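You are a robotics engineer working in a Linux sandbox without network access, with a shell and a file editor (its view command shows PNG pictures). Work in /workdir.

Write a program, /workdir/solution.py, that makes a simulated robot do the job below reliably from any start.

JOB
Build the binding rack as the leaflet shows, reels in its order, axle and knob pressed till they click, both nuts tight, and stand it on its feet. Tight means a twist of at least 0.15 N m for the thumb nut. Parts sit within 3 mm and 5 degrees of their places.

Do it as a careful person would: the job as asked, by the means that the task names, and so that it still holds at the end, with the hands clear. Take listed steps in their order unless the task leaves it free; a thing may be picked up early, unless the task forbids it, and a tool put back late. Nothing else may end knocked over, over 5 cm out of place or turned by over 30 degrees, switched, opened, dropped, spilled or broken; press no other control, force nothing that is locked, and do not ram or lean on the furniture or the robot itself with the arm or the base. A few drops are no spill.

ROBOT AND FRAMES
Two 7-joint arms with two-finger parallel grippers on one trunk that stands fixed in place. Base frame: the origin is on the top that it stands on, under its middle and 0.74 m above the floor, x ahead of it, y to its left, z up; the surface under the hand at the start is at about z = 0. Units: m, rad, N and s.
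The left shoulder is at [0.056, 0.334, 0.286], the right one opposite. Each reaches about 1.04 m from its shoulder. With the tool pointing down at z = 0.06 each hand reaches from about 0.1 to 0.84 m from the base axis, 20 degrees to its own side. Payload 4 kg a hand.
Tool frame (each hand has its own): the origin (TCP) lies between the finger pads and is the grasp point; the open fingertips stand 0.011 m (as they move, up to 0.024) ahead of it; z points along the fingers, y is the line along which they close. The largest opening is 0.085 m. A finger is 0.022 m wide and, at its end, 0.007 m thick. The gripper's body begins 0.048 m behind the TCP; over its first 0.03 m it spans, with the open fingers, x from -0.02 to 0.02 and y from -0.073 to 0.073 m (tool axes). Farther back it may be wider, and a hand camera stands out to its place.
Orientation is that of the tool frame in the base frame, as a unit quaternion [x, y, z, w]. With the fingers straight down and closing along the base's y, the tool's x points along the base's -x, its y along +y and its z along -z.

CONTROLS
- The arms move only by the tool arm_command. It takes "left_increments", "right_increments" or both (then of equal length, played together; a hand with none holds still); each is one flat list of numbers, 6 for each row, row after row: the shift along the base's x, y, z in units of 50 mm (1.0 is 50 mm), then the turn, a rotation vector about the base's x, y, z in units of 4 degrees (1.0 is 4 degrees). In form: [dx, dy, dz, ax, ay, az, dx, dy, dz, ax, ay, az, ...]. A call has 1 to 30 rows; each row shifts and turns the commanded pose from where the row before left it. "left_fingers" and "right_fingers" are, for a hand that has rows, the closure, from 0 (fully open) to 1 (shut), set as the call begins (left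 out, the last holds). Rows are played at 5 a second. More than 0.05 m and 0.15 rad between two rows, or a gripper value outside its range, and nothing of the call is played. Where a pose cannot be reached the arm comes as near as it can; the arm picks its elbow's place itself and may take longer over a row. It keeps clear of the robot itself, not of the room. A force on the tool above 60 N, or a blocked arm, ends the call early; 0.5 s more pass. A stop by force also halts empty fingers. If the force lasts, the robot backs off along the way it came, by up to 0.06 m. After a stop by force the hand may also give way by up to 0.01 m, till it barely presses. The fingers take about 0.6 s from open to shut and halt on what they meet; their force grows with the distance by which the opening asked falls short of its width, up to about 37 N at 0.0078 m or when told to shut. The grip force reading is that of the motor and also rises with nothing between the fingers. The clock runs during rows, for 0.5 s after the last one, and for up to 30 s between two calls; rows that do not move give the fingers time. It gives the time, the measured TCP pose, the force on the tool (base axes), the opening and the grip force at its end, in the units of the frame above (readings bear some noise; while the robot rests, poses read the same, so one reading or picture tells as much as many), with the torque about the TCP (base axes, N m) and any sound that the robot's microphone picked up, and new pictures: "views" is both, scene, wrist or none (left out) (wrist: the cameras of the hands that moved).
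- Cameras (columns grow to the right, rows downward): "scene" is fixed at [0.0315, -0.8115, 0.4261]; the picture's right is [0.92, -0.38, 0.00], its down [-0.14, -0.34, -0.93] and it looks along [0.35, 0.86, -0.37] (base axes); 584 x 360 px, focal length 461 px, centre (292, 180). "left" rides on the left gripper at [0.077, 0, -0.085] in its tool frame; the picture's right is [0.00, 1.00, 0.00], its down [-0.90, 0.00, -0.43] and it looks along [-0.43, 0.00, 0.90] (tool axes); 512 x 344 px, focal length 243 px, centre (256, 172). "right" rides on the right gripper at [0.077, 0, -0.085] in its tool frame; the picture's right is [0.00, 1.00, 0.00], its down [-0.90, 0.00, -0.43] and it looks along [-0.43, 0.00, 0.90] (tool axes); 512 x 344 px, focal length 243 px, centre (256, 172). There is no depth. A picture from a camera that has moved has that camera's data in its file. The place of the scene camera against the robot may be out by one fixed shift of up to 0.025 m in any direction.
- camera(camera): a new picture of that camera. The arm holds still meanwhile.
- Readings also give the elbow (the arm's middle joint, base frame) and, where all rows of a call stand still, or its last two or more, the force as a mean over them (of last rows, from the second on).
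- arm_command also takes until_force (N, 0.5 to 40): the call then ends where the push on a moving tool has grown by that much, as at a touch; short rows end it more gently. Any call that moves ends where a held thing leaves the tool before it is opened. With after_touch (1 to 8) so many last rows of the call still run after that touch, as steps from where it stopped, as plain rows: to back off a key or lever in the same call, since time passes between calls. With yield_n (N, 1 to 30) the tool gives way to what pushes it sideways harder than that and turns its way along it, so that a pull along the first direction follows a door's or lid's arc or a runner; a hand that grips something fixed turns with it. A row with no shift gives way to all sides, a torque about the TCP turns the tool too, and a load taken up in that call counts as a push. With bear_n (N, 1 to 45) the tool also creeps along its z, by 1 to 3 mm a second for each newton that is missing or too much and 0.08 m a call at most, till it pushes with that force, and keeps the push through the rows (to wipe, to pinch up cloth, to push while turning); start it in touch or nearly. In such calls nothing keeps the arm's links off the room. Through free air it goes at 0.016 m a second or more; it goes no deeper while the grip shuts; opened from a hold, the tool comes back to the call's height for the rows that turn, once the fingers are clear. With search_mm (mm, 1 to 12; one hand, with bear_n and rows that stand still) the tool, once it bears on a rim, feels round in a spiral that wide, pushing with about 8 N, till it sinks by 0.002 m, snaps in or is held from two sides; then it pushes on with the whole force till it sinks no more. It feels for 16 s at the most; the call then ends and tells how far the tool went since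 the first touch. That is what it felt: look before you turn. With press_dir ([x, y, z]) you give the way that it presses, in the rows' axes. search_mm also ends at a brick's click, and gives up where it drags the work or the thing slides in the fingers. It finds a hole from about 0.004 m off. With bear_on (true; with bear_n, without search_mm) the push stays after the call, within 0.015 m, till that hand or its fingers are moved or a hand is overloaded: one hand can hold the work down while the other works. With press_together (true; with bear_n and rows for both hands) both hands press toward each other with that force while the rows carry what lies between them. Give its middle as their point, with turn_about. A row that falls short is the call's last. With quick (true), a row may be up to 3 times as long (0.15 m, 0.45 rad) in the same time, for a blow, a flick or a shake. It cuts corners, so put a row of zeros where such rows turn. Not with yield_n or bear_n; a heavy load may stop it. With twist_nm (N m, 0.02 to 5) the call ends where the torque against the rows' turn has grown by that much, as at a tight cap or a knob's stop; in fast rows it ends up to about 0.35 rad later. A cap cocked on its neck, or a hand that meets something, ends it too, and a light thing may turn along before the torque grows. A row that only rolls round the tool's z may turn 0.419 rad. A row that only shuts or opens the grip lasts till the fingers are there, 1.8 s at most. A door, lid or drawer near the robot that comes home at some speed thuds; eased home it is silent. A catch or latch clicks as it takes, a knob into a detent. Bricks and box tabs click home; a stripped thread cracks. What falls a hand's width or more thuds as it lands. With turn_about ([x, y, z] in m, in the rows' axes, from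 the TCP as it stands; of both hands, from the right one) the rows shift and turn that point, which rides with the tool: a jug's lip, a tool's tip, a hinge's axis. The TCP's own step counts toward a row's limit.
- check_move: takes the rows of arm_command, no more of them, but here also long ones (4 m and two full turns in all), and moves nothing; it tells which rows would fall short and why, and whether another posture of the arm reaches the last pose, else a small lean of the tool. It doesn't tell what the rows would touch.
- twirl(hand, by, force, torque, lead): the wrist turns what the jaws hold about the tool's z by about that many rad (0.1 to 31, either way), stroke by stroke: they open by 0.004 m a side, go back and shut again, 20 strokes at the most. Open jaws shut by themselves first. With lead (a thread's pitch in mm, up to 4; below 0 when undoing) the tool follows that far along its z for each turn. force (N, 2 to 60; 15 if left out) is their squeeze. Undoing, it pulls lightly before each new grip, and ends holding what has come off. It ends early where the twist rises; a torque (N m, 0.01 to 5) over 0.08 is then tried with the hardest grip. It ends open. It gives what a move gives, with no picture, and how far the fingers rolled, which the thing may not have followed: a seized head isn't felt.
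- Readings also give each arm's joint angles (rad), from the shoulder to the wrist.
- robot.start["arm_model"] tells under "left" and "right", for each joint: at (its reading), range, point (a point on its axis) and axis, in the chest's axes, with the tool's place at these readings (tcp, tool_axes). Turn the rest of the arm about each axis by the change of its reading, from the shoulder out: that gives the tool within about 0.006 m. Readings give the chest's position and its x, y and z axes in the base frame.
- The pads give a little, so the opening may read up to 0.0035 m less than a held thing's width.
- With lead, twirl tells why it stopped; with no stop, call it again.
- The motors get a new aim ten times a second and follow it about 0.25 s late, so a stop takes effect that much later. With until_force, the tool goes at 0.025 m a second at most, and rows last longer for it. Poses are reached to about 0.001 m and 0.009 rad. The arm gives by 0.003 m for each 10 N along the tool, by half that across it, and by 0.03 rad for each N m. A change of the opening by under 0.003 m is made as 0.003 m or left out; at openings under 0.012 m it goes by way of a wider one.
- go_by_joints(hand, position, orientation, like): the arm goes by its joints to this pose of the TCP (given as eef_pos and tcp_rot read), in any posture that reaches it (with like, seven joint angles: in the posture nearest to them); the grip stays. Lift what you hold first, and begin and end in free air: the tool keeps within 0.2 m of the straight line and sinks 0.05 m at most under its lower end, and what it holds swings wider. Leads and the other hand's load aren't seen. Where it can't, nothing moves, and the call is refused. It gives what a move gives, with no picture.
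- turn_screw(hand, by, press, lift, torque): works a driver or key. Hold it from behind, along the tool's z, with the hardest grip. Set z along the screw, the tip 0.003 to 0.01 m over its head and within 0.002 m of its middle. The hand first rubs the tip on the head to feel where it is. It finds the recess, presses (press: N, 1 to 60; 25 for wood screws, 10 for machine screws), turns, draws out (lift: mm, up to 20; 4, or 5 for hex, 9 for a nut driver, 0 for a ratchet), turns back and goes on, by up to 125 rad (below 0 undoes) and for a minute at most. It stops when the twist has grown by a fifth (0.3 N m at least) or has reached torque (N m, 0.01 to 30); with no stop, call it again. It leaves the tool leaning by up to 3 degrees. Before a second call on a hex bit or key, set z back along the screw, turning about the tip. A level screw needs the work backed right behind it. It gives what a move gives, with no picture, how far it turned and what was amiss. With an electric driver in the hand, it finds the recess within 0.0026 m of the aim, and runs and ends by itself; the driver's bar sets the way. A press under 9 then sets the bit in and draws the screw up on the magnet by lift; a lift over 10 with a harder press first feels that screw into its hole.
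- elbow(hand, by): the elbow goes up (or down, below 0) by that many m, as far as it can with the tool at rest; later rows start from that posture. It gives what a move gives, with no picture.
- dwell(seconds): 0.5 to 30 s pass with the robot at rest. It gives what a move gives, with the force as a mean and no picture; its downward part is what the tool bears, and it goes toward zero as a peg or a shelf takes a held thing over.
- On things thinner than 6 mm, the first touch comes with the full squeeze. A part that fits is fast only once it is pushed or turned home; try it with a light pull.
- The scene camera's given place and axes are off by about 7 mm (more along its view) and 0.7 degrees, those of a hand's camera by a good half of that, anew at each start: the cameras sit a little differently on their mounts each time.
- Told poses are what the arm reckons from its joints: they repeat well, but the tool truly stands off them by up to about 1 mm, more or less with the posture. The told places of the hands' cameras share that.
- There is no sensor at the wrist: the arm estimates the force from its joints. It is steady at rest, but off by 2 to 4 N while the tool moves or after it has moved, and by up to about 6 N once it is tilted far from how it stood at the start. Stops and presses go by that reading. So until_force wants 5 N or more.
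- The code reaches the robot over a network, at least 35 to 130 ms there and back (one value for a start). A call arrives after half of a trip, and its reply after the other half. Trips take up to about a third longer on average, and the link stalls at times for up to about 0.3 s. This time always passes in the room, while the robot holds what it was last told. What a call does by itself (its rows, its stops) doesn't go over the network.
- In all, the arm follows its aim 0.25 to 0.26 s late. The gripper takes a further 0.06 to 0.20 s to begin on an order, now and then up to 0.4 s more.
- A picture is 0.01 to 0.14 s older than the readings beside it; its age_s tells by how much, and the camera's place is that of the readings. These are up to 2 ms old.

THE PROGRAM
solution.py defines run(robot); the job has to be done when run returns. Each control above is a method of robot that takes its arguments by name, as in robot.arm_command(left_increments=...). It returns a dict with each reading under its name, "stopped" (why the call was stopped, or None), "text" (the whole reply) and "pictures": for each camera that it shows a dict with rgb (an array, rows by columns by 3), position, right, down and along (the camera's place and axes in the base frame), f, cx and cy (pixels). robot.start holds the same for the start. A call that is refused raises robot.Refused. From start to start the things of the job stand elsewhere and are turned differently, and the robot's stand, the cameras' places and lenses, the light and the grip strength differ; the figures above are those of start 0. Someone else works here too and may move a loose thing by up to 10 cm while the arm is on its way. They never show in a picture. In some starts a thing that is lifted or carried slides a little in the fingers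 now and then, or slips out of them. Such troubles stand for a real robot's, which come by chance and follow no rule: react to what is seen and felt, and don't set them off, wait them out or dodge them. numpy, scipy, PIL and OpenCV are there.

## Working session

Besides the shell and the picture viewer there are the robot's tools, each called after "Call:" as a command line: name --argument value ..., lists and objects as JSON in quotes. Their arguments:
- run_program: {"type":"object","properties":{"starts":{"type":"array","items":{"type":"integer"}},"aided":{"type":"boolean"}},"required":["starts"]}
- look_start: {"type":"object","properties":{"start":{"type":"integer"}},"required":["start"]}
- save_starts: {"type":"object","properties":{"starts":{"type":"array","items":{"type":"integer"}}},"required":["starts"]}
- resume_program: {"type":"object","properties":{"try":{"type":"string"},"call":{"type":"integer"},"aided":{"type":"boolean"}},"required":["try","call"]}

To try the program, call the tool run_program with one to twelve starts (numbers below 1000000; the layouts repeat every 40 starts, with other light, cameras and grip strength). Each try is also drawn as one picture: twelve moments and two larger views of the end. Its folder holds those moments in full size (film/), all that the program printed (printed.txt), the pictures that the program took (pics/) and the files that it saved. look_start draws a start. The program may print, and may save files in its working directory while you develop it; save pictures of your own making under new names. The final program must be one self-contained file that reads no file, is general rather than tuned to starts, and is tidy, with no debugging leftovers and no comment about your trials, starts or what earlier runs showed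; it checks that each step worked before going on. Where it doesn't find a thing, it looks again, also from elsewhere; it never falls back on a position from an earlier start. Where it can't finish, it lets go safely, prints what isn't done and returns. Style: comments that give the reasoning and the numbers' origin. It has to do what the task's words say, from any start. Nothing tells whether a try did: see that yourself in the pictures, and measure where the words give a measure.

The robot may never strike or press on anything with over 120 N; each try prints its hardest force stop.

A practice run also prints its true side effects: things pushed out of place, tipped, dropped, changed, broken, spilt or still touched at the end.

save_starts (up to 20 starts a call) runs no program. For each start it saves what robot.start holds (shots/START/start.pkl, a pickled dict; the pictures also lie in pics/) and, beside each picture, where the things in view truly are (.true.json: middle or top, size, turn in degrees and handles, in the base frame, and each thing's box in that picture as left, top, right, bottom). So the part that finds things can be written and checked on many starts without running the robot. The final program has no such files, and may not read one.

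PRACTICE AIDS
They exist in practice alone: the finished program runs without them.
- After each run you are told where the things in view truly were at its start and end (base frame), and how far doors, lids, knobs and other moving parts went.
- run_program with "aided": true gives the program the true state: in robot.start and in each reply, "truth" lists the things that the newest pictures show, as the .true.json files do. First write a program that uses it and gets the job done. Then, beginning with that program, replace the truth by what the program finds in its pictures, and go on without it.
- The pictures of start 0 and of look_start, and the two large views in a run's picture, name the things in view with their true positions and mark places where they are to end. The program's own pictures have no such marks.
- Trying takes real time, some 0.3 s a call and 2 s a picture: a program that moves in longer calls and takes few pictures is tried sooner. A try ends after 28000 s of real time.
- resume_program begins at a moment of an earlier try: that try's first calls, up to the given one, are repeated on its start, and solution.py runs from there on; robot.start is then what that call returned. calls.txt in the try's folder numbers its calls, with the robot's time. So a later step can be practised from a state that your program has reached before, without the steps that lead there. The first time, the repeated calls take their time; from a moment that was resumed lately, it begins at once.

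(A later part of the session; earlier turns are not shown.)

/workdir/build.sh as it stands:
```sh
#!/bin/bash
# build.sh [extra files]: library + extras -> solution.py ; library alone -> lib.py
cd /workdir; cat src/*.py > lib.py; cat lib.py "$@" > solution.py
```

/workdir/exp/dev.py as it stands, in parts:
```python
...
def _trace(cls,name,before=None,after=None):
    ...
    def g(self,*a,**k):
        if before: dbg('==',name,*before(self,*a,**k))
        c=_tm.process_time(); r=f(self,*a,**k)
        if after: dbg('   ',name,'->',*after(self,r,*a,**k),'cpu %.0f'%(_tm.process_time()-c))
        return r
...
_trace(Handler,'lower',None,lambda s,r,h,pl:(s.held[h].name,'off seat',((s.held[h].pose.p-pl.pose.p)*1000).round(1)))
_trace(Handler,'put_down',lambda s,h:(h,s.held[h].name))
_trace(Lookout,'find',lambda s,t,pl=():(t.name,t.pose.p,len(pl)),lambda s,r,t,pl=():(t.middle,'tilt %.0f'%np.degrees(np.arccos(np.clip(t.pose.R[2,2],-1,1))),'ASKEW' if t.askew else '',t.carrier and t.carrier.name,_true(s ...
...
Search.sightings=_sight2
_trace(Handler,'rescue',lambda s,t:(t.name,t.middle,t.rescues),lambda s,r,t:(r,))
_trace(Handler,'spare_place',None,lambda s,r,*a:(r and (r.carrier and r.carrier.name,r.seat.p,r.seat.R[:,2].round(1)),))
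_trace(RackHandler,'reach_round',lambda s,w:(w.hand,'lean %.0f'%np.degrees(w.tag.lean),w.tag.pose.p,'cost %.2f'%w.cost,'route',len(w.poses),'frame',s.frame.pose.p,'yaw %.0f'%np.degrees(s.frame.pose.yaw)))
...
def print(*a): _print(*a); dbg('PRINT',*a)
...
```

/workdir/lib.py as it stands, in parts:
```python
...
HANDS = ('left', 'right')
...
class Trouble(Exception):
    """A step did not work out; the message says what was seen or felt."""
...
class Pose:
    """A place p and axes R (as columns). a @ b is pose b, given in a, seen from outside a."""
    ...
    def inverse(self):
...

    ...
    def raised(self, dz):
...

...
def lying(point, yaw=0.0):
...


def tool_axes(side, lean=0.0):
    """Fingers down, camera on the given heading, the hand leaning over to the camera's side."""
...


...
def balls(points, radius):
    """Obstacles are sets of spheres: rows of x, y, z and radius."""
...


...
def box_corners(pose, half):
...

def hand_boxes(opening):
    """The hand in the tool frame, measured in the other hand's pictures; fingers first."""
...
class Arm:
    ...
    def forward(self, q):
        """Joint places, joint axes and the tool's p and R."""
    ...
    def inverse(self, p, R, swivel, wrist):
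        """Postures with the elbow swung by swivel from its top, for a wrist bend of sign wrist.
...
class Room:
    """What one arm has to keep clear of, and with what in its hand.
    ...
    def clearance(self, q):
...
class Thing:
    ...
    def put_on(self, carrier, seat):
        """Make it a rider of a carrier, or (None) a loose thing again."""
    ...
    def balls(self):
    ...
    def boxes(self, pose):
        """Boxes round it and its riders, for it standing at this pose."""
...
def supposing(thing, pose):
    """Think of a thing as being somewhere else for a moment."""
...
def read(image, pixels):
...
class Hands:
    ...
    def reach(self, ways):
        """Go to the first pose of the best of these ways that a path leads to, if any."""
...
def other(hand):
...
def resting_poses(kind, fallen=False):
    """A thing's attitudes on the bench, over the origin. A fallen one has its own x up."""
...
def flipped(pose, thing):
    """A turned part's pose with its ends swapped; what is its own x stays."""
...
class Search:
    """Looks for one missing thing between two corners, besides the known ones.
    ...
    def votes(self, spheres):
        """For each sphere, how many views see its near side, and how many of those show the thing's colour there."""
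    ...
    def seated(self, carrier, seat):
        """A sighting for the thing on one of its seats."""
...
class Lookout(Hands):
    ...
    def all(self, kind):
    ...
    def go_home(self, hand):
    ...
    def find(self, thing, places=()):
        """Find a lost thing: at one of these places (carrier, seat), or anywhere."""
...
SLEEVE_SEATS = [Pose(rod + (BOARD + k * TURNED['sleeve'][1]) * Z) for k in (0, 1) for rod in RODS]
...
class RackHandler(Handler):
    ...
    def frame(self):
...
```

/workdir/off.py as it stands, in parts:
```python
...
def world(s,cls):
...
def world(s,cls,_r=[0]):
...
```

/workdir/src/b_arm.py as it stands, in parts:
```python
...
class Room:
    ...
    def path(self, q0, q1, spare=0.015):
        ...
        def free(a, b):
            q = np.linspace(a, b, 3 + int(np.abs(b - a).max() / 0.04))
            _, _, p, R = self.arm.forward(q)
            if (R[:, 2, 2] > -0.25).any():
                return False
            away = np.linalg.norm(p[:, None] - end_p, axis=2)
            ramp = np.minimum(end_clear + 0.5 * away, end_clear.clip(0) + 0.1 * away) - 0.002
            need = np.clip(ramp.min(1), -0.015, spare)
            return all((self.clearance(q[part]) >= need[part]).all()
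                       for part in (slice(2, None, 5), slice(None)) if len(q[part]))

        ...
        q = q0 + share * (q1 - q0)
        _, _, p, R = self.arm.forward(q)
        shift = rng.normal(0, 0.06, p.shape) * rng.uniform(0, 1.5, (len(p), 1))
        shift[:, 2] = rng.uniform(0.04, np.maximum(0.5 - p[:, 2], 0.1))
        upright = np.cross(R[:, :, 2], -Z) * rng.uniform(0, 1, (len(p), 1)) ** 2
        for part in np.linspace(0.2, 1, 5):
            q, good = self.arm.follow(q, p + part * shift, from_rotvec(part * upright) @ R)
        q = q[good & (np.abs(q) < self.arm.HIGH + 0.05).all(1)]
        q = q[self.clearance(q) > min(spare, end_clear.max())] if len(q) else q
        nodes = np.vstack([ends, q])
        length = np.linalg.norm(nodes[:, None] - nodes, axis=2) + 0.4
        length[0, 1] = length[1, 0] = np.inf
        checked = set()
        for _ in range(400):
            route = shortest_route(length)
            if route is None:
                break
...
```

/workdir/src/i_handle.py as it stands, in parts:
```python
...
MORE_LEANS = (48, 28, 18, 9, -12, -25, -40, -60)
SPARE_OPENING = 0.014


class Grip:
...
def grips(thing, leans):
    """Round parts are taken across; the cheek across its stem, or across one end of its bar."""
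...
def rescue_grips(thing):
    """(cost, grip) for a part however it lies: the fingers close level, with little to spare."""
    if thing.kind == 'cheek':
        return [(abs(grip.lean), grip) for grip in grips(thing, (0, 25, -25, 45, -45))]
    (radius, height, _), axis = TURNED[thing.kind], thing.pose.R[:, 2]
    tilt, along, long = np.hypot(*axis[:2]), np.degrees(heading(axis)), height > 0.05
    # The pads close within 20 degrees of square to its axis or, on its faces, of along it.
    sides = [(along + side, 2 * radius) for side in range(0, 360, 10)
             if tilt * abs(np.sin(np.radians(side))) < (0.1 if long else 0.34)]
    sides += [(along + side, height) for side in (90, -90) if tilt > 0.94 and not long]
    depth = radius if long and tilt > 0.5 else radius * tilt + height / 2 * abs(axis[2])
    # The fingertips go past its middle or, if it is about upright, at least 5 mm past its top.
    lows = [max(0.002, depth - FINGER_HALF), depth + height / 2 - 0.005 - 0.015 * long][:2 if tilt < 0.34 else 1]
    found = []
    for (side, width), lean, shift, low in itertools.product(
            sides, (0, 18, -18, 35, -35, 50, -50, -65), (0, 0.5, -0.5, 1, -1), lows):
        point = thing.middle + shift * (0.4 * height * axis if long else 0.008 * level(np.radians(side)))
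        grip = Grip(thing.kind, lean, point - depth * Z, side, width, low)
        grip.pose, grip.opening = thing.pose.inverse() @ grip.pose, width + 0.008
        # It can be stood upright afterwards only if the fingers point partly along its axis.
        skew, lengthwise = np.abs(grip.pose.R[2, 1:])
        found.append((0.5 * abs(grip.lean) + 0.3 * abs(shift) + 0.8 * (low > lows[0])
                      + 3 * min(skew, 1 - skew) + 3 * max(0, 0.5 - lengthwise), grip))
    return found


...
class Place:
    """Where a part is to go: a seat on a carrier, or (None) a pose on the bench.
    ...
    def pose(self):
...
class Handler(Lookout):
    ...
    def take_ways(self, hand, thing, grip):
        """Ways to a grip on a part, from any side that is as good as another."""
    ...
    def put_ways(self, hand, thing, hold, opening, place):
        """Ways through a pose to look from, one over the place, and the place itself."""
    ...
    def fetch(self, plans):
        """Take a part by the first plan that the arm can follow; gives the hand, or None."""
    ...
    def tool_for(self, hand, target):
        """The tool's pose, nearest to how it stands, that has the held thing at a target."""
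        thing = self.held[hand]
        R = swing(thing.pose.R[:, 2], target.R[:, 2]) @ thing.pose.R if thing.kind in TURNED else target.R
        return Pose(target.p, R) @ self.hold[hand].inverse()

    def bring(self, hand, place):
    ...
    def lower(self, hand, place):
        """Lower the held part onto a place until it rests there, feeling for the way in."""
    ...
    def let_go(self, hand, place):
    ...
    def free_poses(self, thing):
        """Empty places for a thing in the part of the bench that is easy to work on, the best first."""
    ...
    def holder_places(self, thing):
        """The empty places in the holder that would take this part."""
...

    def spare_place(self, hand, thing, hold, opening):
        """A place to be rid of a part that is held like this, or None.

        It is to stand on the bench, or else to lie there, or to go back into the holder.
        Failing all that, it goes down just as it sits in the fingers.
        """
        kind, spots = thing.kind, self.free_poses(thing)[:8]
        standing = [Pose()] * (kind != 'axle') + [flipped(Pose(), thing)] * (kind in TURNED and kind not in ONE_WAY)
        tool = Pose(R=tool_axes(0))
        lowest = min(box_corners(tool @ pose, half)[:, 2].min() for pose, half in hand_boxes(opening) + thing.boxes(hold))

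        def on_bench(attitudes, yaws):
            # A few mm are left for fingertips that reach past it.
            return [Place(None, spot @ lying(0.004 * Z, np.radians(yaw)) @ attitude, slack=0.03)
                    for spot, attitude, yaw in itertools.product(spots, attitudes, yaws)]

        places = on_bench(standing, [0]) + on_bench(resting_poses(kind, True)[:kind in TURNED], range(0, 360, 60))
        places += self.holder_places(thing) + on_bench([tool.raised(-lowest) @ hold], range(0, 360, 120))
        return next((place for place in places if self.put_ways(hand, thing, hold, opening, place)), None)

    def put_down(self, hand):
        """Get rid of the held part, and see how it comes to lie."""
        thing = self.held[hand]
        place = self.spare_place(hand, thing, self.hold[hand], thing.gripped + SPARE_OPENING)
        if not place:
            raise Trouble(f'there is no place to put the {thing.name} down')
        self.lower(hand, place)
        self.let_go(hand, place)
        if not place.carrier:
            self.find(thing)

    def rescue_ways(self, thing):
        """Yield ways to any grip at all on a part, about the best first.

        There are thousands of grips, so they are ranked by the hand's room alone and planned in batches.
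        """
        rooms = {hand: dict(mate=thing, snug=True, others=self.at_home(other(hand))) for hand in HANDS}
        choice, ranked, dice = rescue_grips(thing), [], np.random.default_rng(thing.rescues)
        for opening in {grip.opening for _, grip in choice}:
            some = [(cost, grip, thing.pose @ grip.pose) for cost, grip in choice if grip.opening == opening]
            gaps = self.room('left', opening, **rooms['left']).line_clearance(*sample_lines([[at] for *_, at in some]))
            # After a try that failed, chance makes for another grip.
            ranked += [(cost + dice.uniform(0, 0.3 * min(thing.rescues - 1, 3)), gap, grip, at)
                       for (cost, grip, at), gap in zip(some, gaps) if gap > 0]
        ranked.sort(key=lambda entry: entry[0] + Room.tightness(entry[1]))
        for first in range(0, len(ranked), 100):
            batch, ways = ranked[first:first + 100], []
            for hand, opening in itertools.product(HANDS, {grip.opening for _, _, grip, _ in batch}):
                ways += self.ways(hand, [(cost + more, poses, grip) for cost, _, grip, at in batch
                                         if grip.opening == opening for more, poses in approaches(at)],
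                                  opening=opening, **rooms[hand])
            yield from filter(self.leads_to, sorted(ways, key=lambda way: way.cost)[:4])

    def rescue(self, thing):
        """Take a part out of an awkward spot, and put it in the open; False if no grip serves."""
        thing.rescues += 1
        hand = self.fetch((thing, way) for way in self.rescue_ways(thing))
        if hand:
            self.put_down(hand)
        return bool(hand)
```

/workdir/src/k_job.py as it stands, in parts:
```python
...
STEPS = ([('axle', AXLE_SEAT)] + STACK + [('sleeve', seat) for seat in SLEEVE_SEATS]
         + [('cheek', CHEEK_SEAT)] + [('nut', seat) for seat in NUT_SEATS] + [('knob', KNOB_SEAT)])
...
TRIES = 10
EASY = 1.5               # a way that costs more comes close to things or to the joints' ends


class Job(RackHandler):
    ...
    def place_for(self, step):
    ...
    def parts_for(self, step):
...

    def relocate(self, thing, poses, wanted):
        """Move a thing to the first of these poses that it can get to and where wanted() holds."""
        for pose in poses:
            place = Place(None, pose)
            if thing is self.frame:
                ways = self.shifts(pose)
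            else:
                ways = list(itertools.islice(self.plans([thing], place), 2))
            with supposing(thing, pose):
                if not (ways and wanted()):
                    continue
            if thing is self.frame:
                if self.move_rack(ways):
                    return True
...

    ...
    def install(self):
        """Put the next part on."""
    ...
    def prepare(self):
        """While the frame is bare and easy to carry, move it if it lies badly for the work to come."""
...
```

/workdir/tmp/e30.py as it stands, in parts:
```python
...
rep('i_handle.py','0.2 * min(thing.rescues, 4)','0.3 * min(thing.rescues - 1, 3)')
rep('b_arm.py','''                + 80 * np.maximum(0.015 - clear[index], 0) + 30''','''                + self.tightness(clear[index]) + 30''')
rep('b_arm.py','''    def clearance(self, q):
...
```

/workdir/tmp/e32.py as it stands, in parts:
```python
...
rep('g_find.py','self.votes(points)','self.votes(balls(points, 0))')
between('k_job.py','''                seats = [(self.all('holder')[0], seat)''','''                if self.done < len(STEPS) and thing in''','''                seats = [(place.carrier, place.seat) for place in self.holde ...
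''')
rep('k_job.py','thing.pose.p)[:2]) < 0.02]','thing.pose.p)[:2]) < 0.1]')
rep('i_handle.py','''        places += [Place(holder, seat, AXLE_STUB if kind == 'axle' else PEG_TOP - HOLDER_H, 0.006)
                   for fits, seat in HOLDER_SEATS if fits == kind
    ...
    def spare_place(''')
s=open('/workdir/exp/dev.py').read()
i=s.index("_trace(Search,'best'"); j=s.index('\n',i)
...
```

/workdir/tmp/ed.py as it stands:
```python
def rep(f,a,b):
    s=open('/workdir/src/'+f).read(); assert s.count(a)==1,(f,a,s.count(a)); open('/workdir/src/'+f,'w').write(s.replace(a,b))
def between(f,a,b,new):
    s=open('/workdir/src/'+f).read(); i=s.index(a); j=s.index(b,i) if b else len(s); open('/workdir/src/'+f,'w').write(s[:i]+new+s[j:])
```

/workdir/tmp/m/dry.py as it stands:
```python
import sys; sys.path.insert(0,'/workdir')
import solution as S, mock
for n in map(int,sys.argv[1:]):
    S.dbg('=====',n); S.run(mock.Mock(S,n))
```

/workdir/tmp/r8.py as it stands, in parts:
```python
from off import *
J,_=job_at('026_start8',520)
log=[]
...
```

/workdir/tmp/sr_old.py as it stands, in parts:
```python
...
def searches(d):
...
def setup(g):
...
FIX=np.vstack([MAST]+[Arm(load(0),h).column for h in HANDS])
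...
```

View /workdir/tmp/a.png

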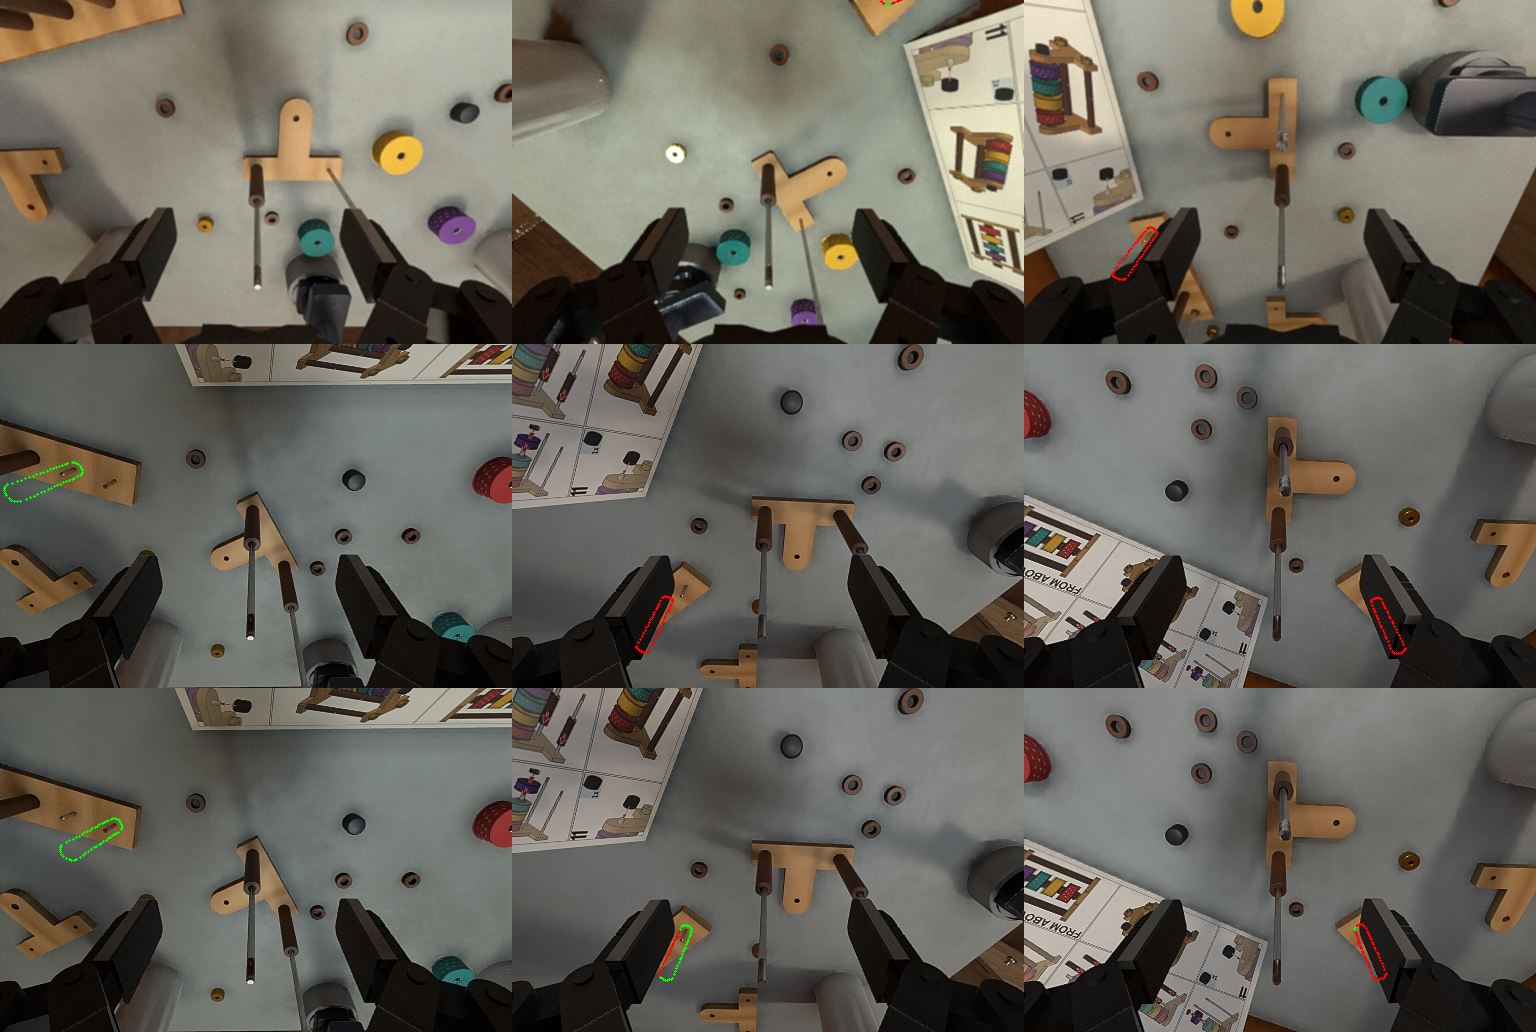

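```bash
cd /workdir && cat > tmp/t6.py <<'EOF'
from sr_old import *
for d,n in (('026_start7',59),('026_start8',89)):
    g=next(g for g in searches('runs/'+d) if g[0].rec['n']==n); r=g[-1].rec
    t,known,low,high=setup(g); h=[k for k in known if k.kind=='frame'][0]
    pl=[(h,s) for s in SLEEVE_SEATS]
    S=Search(g,low,high,t,known,FIX)
    for p in pl:
        x=S.seated(*p); t.put_on(*p); print(x.score,x.middle,S.votes(t.balls())); t.put_on(None,t.pose)
EOF
./py tmp/t6.py; cd tmp; cat > e33.py <<'EOF'
from ed import *
rep('i_handle.py','''        skew, lengthwise = np.abs(grip.pose.R[2, 1:])
        found.append((0.5 * abs(grip.lean) + 0.3 * abs(shift) + 0.8 * (low > lows[0])
                      + 3 * min(skew, 1 - skew) + 3 * max(0, 0.5 - lengthwise), grip))
''','''        skew, lengthwise = abs(grip.pose.R[2, 1]), -grip.pose.R[2, 2]
        lengthwise = {'axle': 1, 'knob': max(0, lengthwise)}.get(thing.kind, abs(lengthwise))
        found.append((0.5 * abs(grip.lean) + 0.3 * abs(shift) + 0.8 * (low > lows[0])
                      + 3 * min(skew, 1 - skew) + 3 * max(0, 0.5 - lengthwise), grip))
''')
between('i_handle.py','    def spare_place','    def put_down','''    def spare_places(self, thing, hold, opening):
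        """Yield places to be rid of a part that is held like this.

        It is to stand on the bench, or else to lie there so that it can be taken up for its
        seat, or to go back into the holder. Failing all that, it goes down just as it sits
        in the fingers. A few mm are left for fingertips that reach past it.
        """
        def on_bench(attitudes, yaws):
            return [Place(None, spot @ lying(0.004 * Z, np.radians(yaw)) @ attitude, slack=0.03)
                    for spot, attitude, yaw in itertools.product(spots, attitudes, yaws)]

        def handy(place):
            with supposing(thing, place.seat):
                return any(way.cost < EASY for hand in HANDS for way in self.take_ways(hand, thing, *grips(thing, [48])))

        kind, spots, tool = thing.kind, self.free_poses(thing)[:8], Pose(R=tool_axes(0))
        if kind != 'axle':
            yield from on_bench([Pose(), flipped(Pose(), thing)][:1 if kind in ('knob', 'cheek') else 2], [0])
        if kind != 'cheek':
            yield from filter(handy, on_bench(resting_poses(kind, True)[:1], range(0, 360, 30)))
        yield from self.holder_places(thing)
        lowest = min(box_corners(tool @ pose, half)[:, 2].min() for pose, half in hand_boxes(opening) + thing.boxes(hold))
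        yield from on_bench([tool.raised(-lowest) @ hold], range(0, 360, 120))

''')
rep('i_handle.py','''        thing = self.held[hand]
        place = self.spare_place(hand, thing, self.hold[hand], thing.gripped + SPARE_OPENING)
''','''        thing = self.held[hand]
        load = thing, self.hold[hand], thing.gripped + SPARE_OPENING
        place = next((place for place in self.spare_places(*load) if self.put_ways(hand, *load, place)), None)
''')
rep('k_job.py','''EASY = 1.5               # a way that costs more comes close to things or to the joints' ends
''','')
rep('i_handle.py','''SPARE_OPENING = 0.014
''','''SPARE_OPENING = 0.014
EASY = 1.5       # a way that costs more comes close to things or to the joints' ends
''')
s=open('/workdir/exp/dev.py').read()
i=s.index("_trace(Handler,'spare_place'"); j=s.index('\n',i)
s=s[:i]+"_trace(Handler,'bring',lambda s,h,pl:(h,s.held[h].name,pl.carrier and pl.carrier.name,pl.pose.p,pl.pose.R[:,2].round(1)))"+s[j:]
open('/workdir/exp/dev.py','w').write(s)
EOF
python e33.py; cd ..; ./build.sh
cat > tmp/t7.py <<'EOF'
from dry import *
for s in map(int,sys.argv[1:]):
  for step in (0,1,2,10,15,17):
    for yaw in range(0,360,90):
        J=world(s,Dry); J.log=[]; J.prepare(); J.log=[]
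        for k in range(step): J.parts_for(k)[0].put_on(J.frame,STEPS[k][1])
        J.done=step; t,*rest=J.parts_for(step); t.put_on(None,t.pose); spot=J.free_poses(t)[0]; c=time.process_time()
        for x in rest: x.put_on(None,x.pose); J.things.remove(x)
        t.pose=spot@lying(0*Z,np.radians(yaw))@resting_poses(t.kind,True)[0]
        if step==17 and yaw==90: t.pose=spot@flipped(Pose(),t)
        try: J.install(); r='OK'
        except Trouble as e: r='FAIL %s'%e
        print(s,step,t.kind,yaw,r,' '.join(J.log),'cpu %.0f'%(time.process_time()-c),flush=True)
EOF
(./py tmp/t7.py 0 > tmp/o0.txt 2>&1 &  ./py tmp/t7.py 7 > tmp/o1.txt 2>&1; wait); cat tmp/o0.txt tmp/o1.txt | cut -c1-250
```

```text
1.0 [0.2162 0.1061 0.0575] (array([3, 3, 3, 3, 3, 3, 3, 3, 3, 3]), array([3, 3, 3, 3, 3, 3, 3, 3, 3, 3]))
0.03225806451612903 [0.2165 0.0022 0.0575] (array([2, 2, 2, 2, 2, 2, 2, 2, 2, 2]), array([0, 0, 0, 0, 0, 0, 0, 0, 0, 0]))
0.12363636363636363 [0.2163 0.1062 0.1445] (array([3, 3, 3, 3, 3, 3, 3, 3, 3, 3]), array([3, 0, 0, 0, 0, 0, 0, 0, 0, 0]))
0.05913978494623656 [0.2164 0.0022 0.1445] (array([1, 1, 1, 1, 1, 1, 0, 0, 0, 0]), array([0, 0, 0, 0, 0, 0, 0, 0, 0, 0]))
0.927536231884058 [0.238  0.0976 0.0575] (array([1, 1, 1, 2, 2, 2, 2, 2, 2, 1]), array([1, 1, 1, 2, 2, 2, 2, 2, 2, 1]))
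0.9575757575757575 [0.331  0.1454 0.0575] (array([3, 3, 3, 3, 3, 3, 3, 3, 3, 3]), array([3, 3, 3, 3, 3, 3, 3, 3, 3, 3]))
0.19444444444444445 [0.238  0.0977 0.1445] (array([1, 1, 1, 1, 1, 1, 1, 1, 2, 0]), array([1, 1, 0, 0, 0, 0, 0, 0, 0, 0]))
0.1309090909090909 [0.3307 0.1449 0.1445] (array([3, 3, 3, 3, 3, 3, 3, 3, 3, 3]), array([3, 0, 0, 0, 0, 0, 0, 0, 0, 0]))
Still running in the background as job /tmp/bash_jobs.1000/abe93462650a (pid 2341).
```

```bash
cd /workdir && cat tmp/o0.txt tmp/o1.txt | cut -c1-250; kill -- -$(cat /tmp/bash_jobs.1000/abe93462650a/pid)
```

```text
0 0 axle 0 OK ROOM(axle RESCUE( ax:r0/0.5 found-fallen True) 14s) ax:r48/1.0 cpu 14
0 0 axle 90 OK ROOM(axle RESCUE( ax:r18/0.6 found-fallen True) 4s) ax:r48/0.9 cpu 4
0 0 axle 180 OK ROOM(axle RESCUE( ax:r0/0.5 found-fallen True) 12s) ax:r48/0.8 cpu 12
0 0 axle 270 OK ROOM(axle RESCUE( ax:r18/0.6 found-fallen True) 4s) ax:r48/1.0 cpu 5
0 1 spacer 0 OK ROOM(spacer RESCUE( sp:l-18/1.4 found-fallen True) 5s) sp:r38/1.1 cpu 6
0 1 spacer 90 OK sp:r38/1.7 cpu 3
0 1 spacer 180 OK ROOM(spacer RESCUE( sp:l-18/1.4 found-fallen True) 5s) sp:r38/1.1 cpu 6
0 1 spacer 270 OK sp:r38/1.7 cpu 3
0 2 reel 0 OK ROOM(red reel RESCUE( re:l-18/1.4 found-fallen True) 7s) re:l48/1.3 cpu 11
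0 2 reel 90 OK re:l48/1.5 cpu 3
0 2 reel 180 OK ROOM(red reel RESCUE( re:l-18/1.4 found-fallen True) 7s) re:l48/0.6 cpu 10
0 2 reel 270 OK re:l48/1.5 cpu 3
0 10 sleeve 0 OK sl:r48/0.7 cpu 1
0 10 sleeve 90 FAIL no free way leads to the place for the sleeve ROOM(sleeve RESCUE( sl:l18/1.7 7s) cpu 8
0 10 sleeve 180 OK sl:r48/0.7 cpu 1
0 10 sleeve 270 FAIL no free way leads to the place for the sleeve ROOM(sleeve RESCUE( sl:l18/1.7 6s) cpu 7
0 15 nut 0 OK nu:r38/1.6 cpu 0
0 15 nut 90 OK ROOM(nut RESCUE( nu:l18/1.7 found-fallen True) 5s) nu:l38/2.0 cpu 6
0 15 nut 180 OK nu:r38/1.6 cpu 0
0 15 nut 270 OK ROOM(nut RESCUE( nu:l18/1.7 found-fallen True) 5s) nu:r38/1.9 cpu 6
0 17 knob 0 OK kn:l38/2.4 cpu 1
0 17 knob 90 FAIL the knob cannot be taken as its seat requires ROOM(knob RESCUE( kn:r0/1.8 found True) 19s) ROOM(knob RESCUE( kn:r0/1.8 found True) 18s) ROOM(knob RESCUE( kn:r0/1.9 found True) 19s) ROOM(knob RESCUE( kn:r0/1.8 found True) 18s) ROOM(k
0 17 knob 180 OK kn:r38/1.6 cpu 0
0 17 knob 270 OK ROOM(knob RESCUE( kn:r0/1.9 found-fallen True) 5s) kn:l38/2.4 cpu 6
7 0 axle 0 FAIL the axle cannot be taken as its seat requires ROOM(axle RESCUE( ax:r0/0.3 found-fallen True) 4s) ROOM(axle RESCUE( ax:r0/0.2 found-fallen True) 35s) ROOM(axle RESCUE( ax:r0/0.2 found-fallen True) 33s) ROOM(axle RESCUE( ax:r0/0.7 found
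7 0 axle 90 FAIL the axle cannot be taken as its seat requires ROOM(axle RESCUE( ax:r0/0.3 found-fallen True) 36s) ROOM(axle RESCUE( ax:r0/0.2 found-fallen True) 34s) ROOM(axle RESCUE( ax:r0/0.2 found-fallen True) 35s) ROOM(axle RESCUE( ax:r0/0.5 fou
7 0 axle 180 FAIL the axle cannot be taken as its seat requires ROOM(axle RESCUE( ax:r0/0.3 found-fallen True) 3s) ROOM(axle RESCUE( ax:r0/0.2 found-fallen True) 35s) ROOM(axle RESCUE( ax:r0/0.2 found-fallen True) 34s) ROOM(axle RESCUE( ax:r0/0.5 fou
7 0 axle 270 OK ax:r48/2.0 cpu 1
7 1 spacer 0 OK ROOM(spacer re:r0/0.4 4s) sp:l38/1.5 cpu 6
7 1 spacer 90 OK sp:r38/1.6 cpu 4
```

```bash
cd /workdir/tmp; cat > e34.py <<'EOF'
from ed import *
rep('i_handle.py',"""'knob': max(0, lengthwise)}""","""'knob': lengthwise}""")
rep('i_handle.py',"""+ 3 * max(0, 0.5 - lengthwise), grip))""","""+ 1.5 * (lengthwise < 0.5) + 4 * max(0, -lengthwise), grip))""")
s=open('/workdir/src/i_handle.py').read()
i=s.index('    def spare_places'); j=s.index('    def rescue_ways'); k=s.index('    def rescue(self')
open('/workdir/src/i_handle.py','w').write(s[:i]+s[j:k]+'\n')
rep('k_job.py','''    def relocate(self''','''    def spare_places(self, thing, hold, opening):
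        """Yield places to be rid of a part that is held like this.

        It is to stand on the bench, or else to lie there so that it can be taken up for its
        seat, or to go back into the holder. Failing all that, it goes down just as it sits
        in the fingers. A few mm are left for fingertips that reach past it.
        """
        def on_bench(attitudes, yaws):
            return [Place(None, spot @ lying(0.004 * Z, np.radians(yaw)) @ attitude, slack=0.03)
                    for spot, attitude, yaw in itertools.product(spots, attitudes, yaws)]

        kind, spots, tool = thing.kind, self.free_poses(thing)[:8], Pose(R=tool_axes(0))
        if kind != 'axle':
            yield from on_bench([Pose(), flipped(Pose(), thing)][:1 if kind in ('knob', 'cheek') else 2], [0])
        if kind != 'cheek':
            yield from self.handiest(thing, on_bench(resting_poses(kind, True)[:1], range(0, 360, 30)))
        yield from self.holder_places(thing)
        lowest = min(box_corners(tool @ pose, half)[:, 2].min() for pose, half in hand_boxes(opening) + thing.boxes(hold))
        yield from on_bench([tool.raised(-lowest) @ hold], range(0, 360, 120))

    def handiest(self, thing, places):
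        """Of places for a part to lie in, those from which it can be brought to its seat, the best first."""
        seat = self.place_for(next(k for k in range(self.done, len(STEPS)) if thing in self.parts_for(k)))
        with supposing(thing, places[0].seat):
            usable = [(put.cost, hand, grip) for hand, grip in itertools.product(HANDS, grips(thing, (38, 48)))
                      for put in self.put_ways(hand, thing, grip.pose.inverse(), grip.opening, seat)[:1]]
        costs = {}
        for place, (cost, hand, grip) in itertools.product(places, usable):
            with supposing(thing, place.seat):
                for way in self.take_ways(hand, thing, grip)[:1]:
                    costs[place] = min(costs.get(place, np.inf), cost + way.cost)
        return sorted(costs, key=costs.get)

    def put_down(self, hand):
        """Get rid of the held part, and see how it comes to lie."""
        thing = self.held[hand]
        load = thing, self.hold[hand], thing.gripped + SPARE_OPENING
        self.go_home(other(hand))
        place = next((place for place in self.spare_places(*load) if self.reach(self.put_ways(hand, *load, place)[:2])), None)
        if not place:
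            raise Trouble(f'there is no place to put the {thing.name} down')
        self.lower(hand, place)
        self.let_go(hand, place)
        if not place.carrier:
            self.find(thing)

    def rescue(self, thing):
        """Take a part out of an awkward spot, and put it in the open; False if no grip serves."""
        thing.rescues += 1
        hand = self.fetch((thing, way) for way in self.rescue_ways(thing))
        if hand:
            self.put_down(hand)
        return bool(hand)

    def relocate(self''')
s=open('/workdir/exp/dev.py').read()
s=s.replace("_trace(Handler,'put_down'","_trace(Job,'put_down'").replace("_trace(Handler,'rescue'","_trace(Job,'rescue'")
open('/workdir/exp/dev.py','w').write(s)
EOF
python e34.py; cd ..; ./build.sh
sed -i 's/for step in (0,1,2,10,15,17):/for step in eval(os.environ["STEPS"]):/' tmp/t7.py
(STEPS=1,10,17 timeout 200 ./py tmp/t7.py 0 > tmp/o0.txt 2>&1 & STEPS=0,10 timeout 200 ./py tmp/t7.py 7 > tmp/o1.txt 2>&1; wait); cat tmp/o0.txt tmp/o1.txt | cut -c1-250
```

```text
0 1 spacer 0 FAIL the left arm found no way back ROOM(spacer RESCUE( sp:l0/1.9 found-fallen True) 11s) cpu 12
0 1 spacer 90 OK sp:r38/1.7 cpu 3
0 1 spacer 180 OK ROOM(spacer RESCUE( sp:l0/1.9 found-fallen True) 10s) sp:l48/1.1 cpu 11
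0 1 spacer 270 OK sp:r38/1.7 cpu 4
0 10 sleeve 0 OK sl:r48/0.7 cpu 1
0 10 sleeve 90 FAIL no free way leads to the place for the sleeve ROOM(sleeve RESCUE( sl:l35/1.7 found-fallen True) 12s) sl:l38/0.9 cpu 21
0 10 sleeve 180 OK sl:r48/0.7 cpu 1
0 10 sleeve 270 FAIL no free way leads to the place for the sleeve ROOM(sleeve RESCUE( sl:l35/1.7 found-fallen True) 11s) sl:l38/0.9 cpu 21
0 17 knob 0 OK kn:l38/2.4 cpu 1
0 17 knob 90 OK ROOM(knob RESCUE( kn:r-50/5.2 found-fallen True) 21s) kn:l38/0.9 cpu 24
0 17 knob 180 OK kn:r38/1.6 cpu 0
0 17 knob 270 OK ROOM(knob RESCUE( kn:r0/1.9 found-fallen True) 8s) kn:l38/0.9 cpu 9
7 0 axle 0 FAIL the axle cannot be taken as its seat requires ROOM(axle RESCUE( ax:r0/0.3 found-fallen True) 6s) ROOM(axle RESCUE( ax:r0/0.2 found-fallen True) 36s) ROOM(axle RESCUE( ax:r0/0.2 found-fallen True) 37s) ROOM(axle RESCUE( ax:r0/0.7 found
```

```bash
cd /workdir; cat > tmp/t8.py <<'EOF'
from dry import *
_p=Room.path; FAILS=[]
def path(s,q0,q1,spare=0.015):
    r=_p(s,q0,q1,spare)
    if r is None:
        e=np.array([q0,q1]); _,_,p,R=s.arm.forward(e); print('NOPATH',spare,q0.round(2),q1.round(2),s.clearance(e),p.round(2).tolist(),R[:,2,2].round(2)); FAILS.append((s,q0,q1,spare))
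    return r
Room.path=path
for s,step,yaw in ((0,1,0),(0,10,90)):
        J=world(s,Dry); J.log=[]; J.prepare(); J.log=[]
        for k in range(step): J.parts_for(k)[0].put_on(J.frame,STEPS[k][1])
        J.done=step; t,*rest=J.parts_for(step); t.put_on(None,t.pose); spot=J.free_poses(t)[0]; c=time.process_time()
        for x in rest: x.put_on(None,x.pose); J.things.remove(x)
        t.pose=spot@lying(0*Z,np.radians(yaw))@resting_poses(t.kind,True)[0]
        try: J.install(); r='OK'
        except Trouble as e: r='FAIL %s'%e
        print(s,step,t.kind,yaw,r,' '.join(J.log),'cpu %.0f'%(time.process_time()-c),J.corner,J.homes['left'].q,flush=True)
pickle.dump(FAILS,open('tmp/fails.pkl','wb'))
EOF
./py tmp/t8.py
```

```text
NOPATH 0.015 [-0.79 -0.14  0.    1.53  0.    1.75  0.  ] [ 0.63  0.75  0.65  1.72  2.08 -1.45 -0.58] [0.027 0.06 ] [[0.24, 0.51, 0.45], [0.43, 0.04, 0.16]] [-1.   -0.74]
NOPATH 0.015 [-0.79 -0.14  0.    1.53  0.    1.75  0.  ] [ 0.5   0.82  0.6   1.68  2.11 -1.46 -0.49] [0.027 0.06 ] [[0.24, 0.51, 0.45], [0.45, 0.08, 0.13]] [-1.   -0.74]
NOPATH 0.015 [ 0.92  1.28  0.83  0.71  2.4  -1.89  0.12] [-0.79 -0.14  0.    1.53  0.    1.75  0.  ] [0.0295 0.027 ] [[0.46, -0.03, 0.07], [0.24, 0.51, 0.45]] [-0.87 -1.  ]
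NOPATH 0.004 [ 0.92  1.28  0.83  0.71  2.4  -1.89  0.12] [-0.79 -0.14  0.    1.53  0.    1.75  0.  ] [0.0295 0.027 ] [[0.46, -0.03, 0.07], [0.24, 0.51, 0.45]] [-0.87 -1.  ]
0 1 spacer 0 FAIL the left arm found no way back ROOM(spacer RESCUE( sp:l0/1.9 found-fallen True) 9s) cpu 11 [0.745 0.64 ] [-0.7868 -0.1408  0.0029  1.5291  0.0004  1.7531  0.0048]
NOPATH 0.015 [-0.79 -0.14  0.    1.53  0.    1.75  0.  ] [ 0.14  0.62  0.    2.06  1.79 -0.93 -0.58] [0.06 0.06] [[0.24, -0.51, 0.45], [0.44, -0.03, 0.16]] [-1.   -0.62]
NOPATH 0.015 [-0.13  0.62 -0.    2.06  2.   -1.03 -0.54] [ 0.14  0.61 -0.33  1.16 -0.37  1.77 -1.01] [0.06 0.06] [[0.44, 0.13, 0.16], [0.41, 0.06, 0.34]] [-0.62 -0.79]
NOPATH 0.015 [-0.13  0.62 -0.    2.06  2.   -1.03 -0.54] [ 0.4   0.5   0.    1.31 -0.53  1.74 -0.93] [0.06 0.06] [[0.44, 0.13, 0.16], [0.36, 0.03, 0.34]] [-0.62 -0.79]
NOPATH 0.015 [-0.13  0.62 -0.    2.06  2.   -1.03 -0.54] [ 0.18  0.78 -0.57  0.89 -0.16  1.94 -1.01] [0.06 0.06] [[0.44, 0.13, 0.16], [0.42, 0.04, 0.34]] [-0.62 -0.79]
NOPATH 0.015 [-0.13  0.62 -0.    2.06  2.   -1.03 -0.54] [ 0.17  0.69 -0.64  1.1  -0.18  1.81 -1.06] [0.06 0.06] [[0.44, 0.13, 0.16], [0.37, 0.03, 0.34]] [-0.62 -0.79]
NOPATH 0.015 [-0.13  0.62 -0.    2.06  2.   -1.03 -0.54] [1.45 0.69 0.29 0.98 0.33 1.92 0.93] [0.06  0.037] [[0.44, 0.13, 0.16], [0.29, -0.06, 0.34]] [-0.62 -0.79]
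NOPATH 0.015 [-0.13  0.62 -0.    2.06  2.   -1.03 -0.54] [1.43 0.59 0.33 1.17 0.35 1.8  0.96] [0.06 0.06] [[0.44, 0.13, 0.16], [0.32, -0.02, 0.34]] [-0.62 -0.79]
NOPATH 0.004 [-0.13  0.62 -0.    2.06  2.   -1.03 -0.54] [ 0.14  0.61 -0.33  1.16 -0.37  1.77 -1.01] [0.06 0.06] [[0.44, 0.13, 0.16], [0.41, 0.06, 0.34]] [-0.62 -0.79]
NOPATH 0.004 [-0.13  0.62 -0.    2.06  2.   -1.03 -0.54] [ 0.4   0.5   0.    1.31 -0.53  1.74 -0.93] [0.06 0.06] [[0.44, 0.13, 0.16], [0.36, 0.03, 0.34]] [-0.62 -0.79]
0 10 sleeve 90 FAIL no free way leads to the place for the sleeve ROOM(sleeve RESCUE( sl:l35/1.7 found-fallen True) 11s) sl:l38/0.9 cpu 20 [0.745 0.64 ] [-0.7868 -0.1408  0.0029  1.5291  0.0004  1.7531  0.0048]
```

```bash
cd /workdir/tmp; cat > e35.py <<'EOF'
from ed import *
rep('b_arm.py',"""            if (R[:, 2, 2] > -0.25).any():""","""            # The fingers keep pointing down, unless the wrist has to bend over to its other side.
            if (R[:, 2, 2] > (-0.25 if a[5] * b[5] > 0 else 0.5)).any():""")
EOF
python e35.py; cd ..; ./build.sh; ./py tmp/t8.py; cat > tmp/t9.py <<'EOF'
from dry import *
for s in (7,0,3,1,5,9,1003,1007):
    J=world(s,Dry); J.log=[]; J.prepare(); t=J.all('axle')[0]; t.put_on(None,t.pose); spots=J.free_poses(t)[:8]
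    t.pose=spots[0]@resting_poses('axle',True)[0]
    print(s,J.frame.pose.p,[(h[0],round(np.degrees(g.lean)),[round(float(w.cost),1) for w in J.put_ways(h,t,g.pose.inverse(),g.opening,J.place_for(0))[:1]]) for h in HANDS for g in grips(t,(38,48,58))])
    P=[Place(None,sp@lying(0.004*Z,np.radians(y))@resting_poses('axle',True)[0]) for sp in spots for y in range(0,360,30)]
    c=time.process_time(); H=J.handiest(t,P); print('   ',len(H),[(P.index(p)//12,P.index(p)%12*30) for p in H[:12]],'cpu %.0f'%(time.process_time()-c))
EOF
./py tmp/t9.py
```

```text
NOPATH 0.015 [-0.79 -0.14  0.    1.53  0.    1.75  0.  ] [ 0.63  0.75  0.65  1.72  2.08 -1.45 -0.58] [0.027 0.06 ] [[0.24, 0.51, 0.45], [0.43, 0.04, 0.16]] [-1.   -0.74]
NOPATH 0.015 [-0.79 -0.14  0.    1.53  0.    1.75  0.  ] [ 0.5   0.82  0.6   1.68  2.11 -1.46 -0.49] [0.027 0.06 ] [[0.24, 0.51, 0.45], [0.45, 0.08, 0.13]] [-1.   -0.74]
NOPATH 0.015 [ 0.92  1.28  0.83  0.71  2.4  -1.89  0.12] [-0.79 -0.14  0.    1.53  0.    1.75  0.  ] [0.0295 0.027 ] [[0.46, -0.03, 0.07], [0.24, 0.51, 0.45]] [-0.87 -1.  ]
NOPATH 0.004 [ 0.92  1.28  0.83  0.71  2.4  -1.89  0.12] [-0.79 -0.14  0.    1.53  0.    1.75  0.  ] [0.0295 0.027 ] [[0.46, -0.03, 0.07], [0.24, 0.51, 0.45]] [-0.87 -1.  ]
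0 1 spacer 0 FAIL the left arm found no way back ROOM(spacer RESCUE( sp:l0/1.9 found-fallen True) 10s) cpu 14 [0.745 0.64 ] [-0.7868 -0.1408  0.0029  1.5291  0.0004  1.7531  0.0048]
NOPATH 0.015 [ 0.13  0.62 -0.01  2.06  1.79 -0.92 -0.58] [ 0.24  0.33  0.    1.56 -0.63  1.5  -1.13] [0.06 0.06] [[0.44, -0.03, 0.16], [0.38, -0.06, 0.34]] [-0.62 -0.79]
NOPATH 0.015 [ 0.13  0.62 -0.01  2.06  1.79 -0.92 -0.58] [ 0.21  0.17  0.    1.78 -0.69  1.32 -1.26] [0.06 0.06] [[0.44, -0.03, 0.16], [0.36, -0.07, 0.34]] [-0.62 -0.79]
NOPATH 0.015 [ 0.13  0.62 -0.01  2.06  1.79 -0.92 -0.58] [ 0.31  0.49  0.    1.32 -0.57  1.68 -1.02] [0.06 0.06] [[0.44, -0.03, 0.16], [0.4, -0.05, 0.34]] [-0.62 -0.79]
0 10 sleeve 90 OK ROOM(sleeve RESCUE( sl:l35/1.7 found-fallen True) 10s) sl:r38/0.9 cpu 16 [0.745 0.64 ] [-0.7868 -0.1408  0.0029  1.5291  0.0004  1.7531  0.0048]
7 [0.3033 0.0266 0.    ] [('l', 38, [0.3]), ('l', 48, [0.7]), ('l', 58, [1.3]), ('r', 38, [0.5]), ('r', 48, [0.5]), ('r', 58, [0.5])]
    19 [(0, 90), (1, 90), (4, 240), (5, 60), (2, 240), (0, 270), (2, 0), (7, 240), (1, 270), (1, 120), (0, 120), (5, 180)] cpu 3
0 [ 0.2591  0.065  -0.    ] [('l', 38, [0.5]), ('l', 48, [1.0]), ('l', 58, [1.3]), ('r', 38, [0.8]), ('r', 48, [1.3]), ('r', 58, [1.6])]
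    20 [(0, 150), (3, 120), (7, 240), (0, 120), (5, 120), (7, 270), (6, 150), (4, 270), (2, 120), (0, 330), (1, 120), (6, 180)] cpu 3
3 [ 0.343   0.1869 -0.    ] [('l', 38, [0.4]), ('l', 48, [0.4]), ('l', 58, [0.6]), ('r', 38, [3.9]), ('r', 48, []), ('r', 58, [])]
    24 [(1, 0), (1, 30), (4, 60), (0, 180), (7, 240), (3, 150), (0, 90), (4, 90), (4, 240), (1, 210), (0, 30), (6, 330)] cpu 2
1 [0.3428 0.0966 0.    ] [('l', 38, [0.5]), ('l', 48, [0.5]), ('l', 58, [0.5]), ('r', 38, [0.9]), ('r', 48, [0.9]), ('r', 58, [0.9])]
    16 [(6, 150), (5, 150), (6, 180), (0, 180), (6, 210), (4, 60), (3, 120), (5, 210), (6, 120), (1, 0), (0, 60), (6, 300)] cpu 3Traceback (most recent call last):
  File "/workdir/tmp/t9.py", line 3, in <module>
    J=world(s,Dry); J.log=[]; J.prepare(); t=J.all('axle')[0]; t.put_on(None,t.pose); spots=J.free_poses(t)[:8]
  File "/workdir/off.py", line 73, in world
    if s<1000: return _world(s,cls)
                      ~~~~~~^^^^^^^
  File "/workdir/off.py", line 36, in world
    c,T=pickle.load(open('/workdir/tmp/worlds.pkl','rb'))[s]
        ~~~~~~~~~~~~~~~~~~~~~~~~~~~~~~~~~~~~~~~~~~~~~~~~~^^^
KeyError: 5
```

```bash
cd /workdir/tmp; cat > e36.py <<'EOF'
from ed import *
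rep('b_arm.py',"""        q = q[self.clearance(q) > min(spare""","""        if q0[5] * q1[5] < 0:
            # A straight wrist makes the arm long, so it bends over where the elbow is folded.
            folded = (q0 + share[48:72] * (q1 - q0)) * (0, 0, 0, 0, 1, 0, 1)
            folded[:, [0, 1, 3]] = rng.uniform((-0.6, -0.5, 1.9), (1.0, 0.2, 2.4), (24, 3))
            q = np.vstack([q] + [folded + np.eye(7)[5] * bend for bend in (-0.4, 0.4)])
        q = q[self.clearance(q) > min(spare""")
EOF
python e36.py; cd ..; ./build.sh; sed -i 's/((0,1,0),(0,10,90))/((0,1,0),(7,0,0))/' tmp/t8.py; sed -i 's/^Room.path=path/Room.path=path\n_b=Job.bring\ndef br(s,h,pl): print("BRING",h,pl.pose.p,pl.pose.R[:,2],flush=True); return _b(s,h,pl)\nJob.bring=br/' tmp/t8.py; timeout 70 ./py tmp/t8.py
```

```text
BRING left [ 0.3975 -0.0043  0.0155] [0.5   0.866 0.   ]
BRING left [0.2591 0.065  0.017 ] [-0. -0.  1.]
0 1 spacer 0 OK ROOM(spacer RESCUE( sp:l0/1.9 found-fallen True) 9s) sp:l48/0.9 cpu 11 [0.745 0.64 ] [-0.7868 -0.1408  0.0029  1.5291  0.0004  1.7531  0.0048]
BRING right [0.36   0.0065 0.011 ] [-0. -1.  0.]
BRING right [0.3033 0.0266 0.002 ] [-0. -0.  1.]
7 0 axle 0 OK ROOM(axle RESCUE( ax:r0/0.3 found-fallen True) 6s) ax:r48/0.8 cpu 7 [0.65  0.635] [-0.0306 -0.1967  0.5732  1.5441  0.1081  1.7622 -0.1698]
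```

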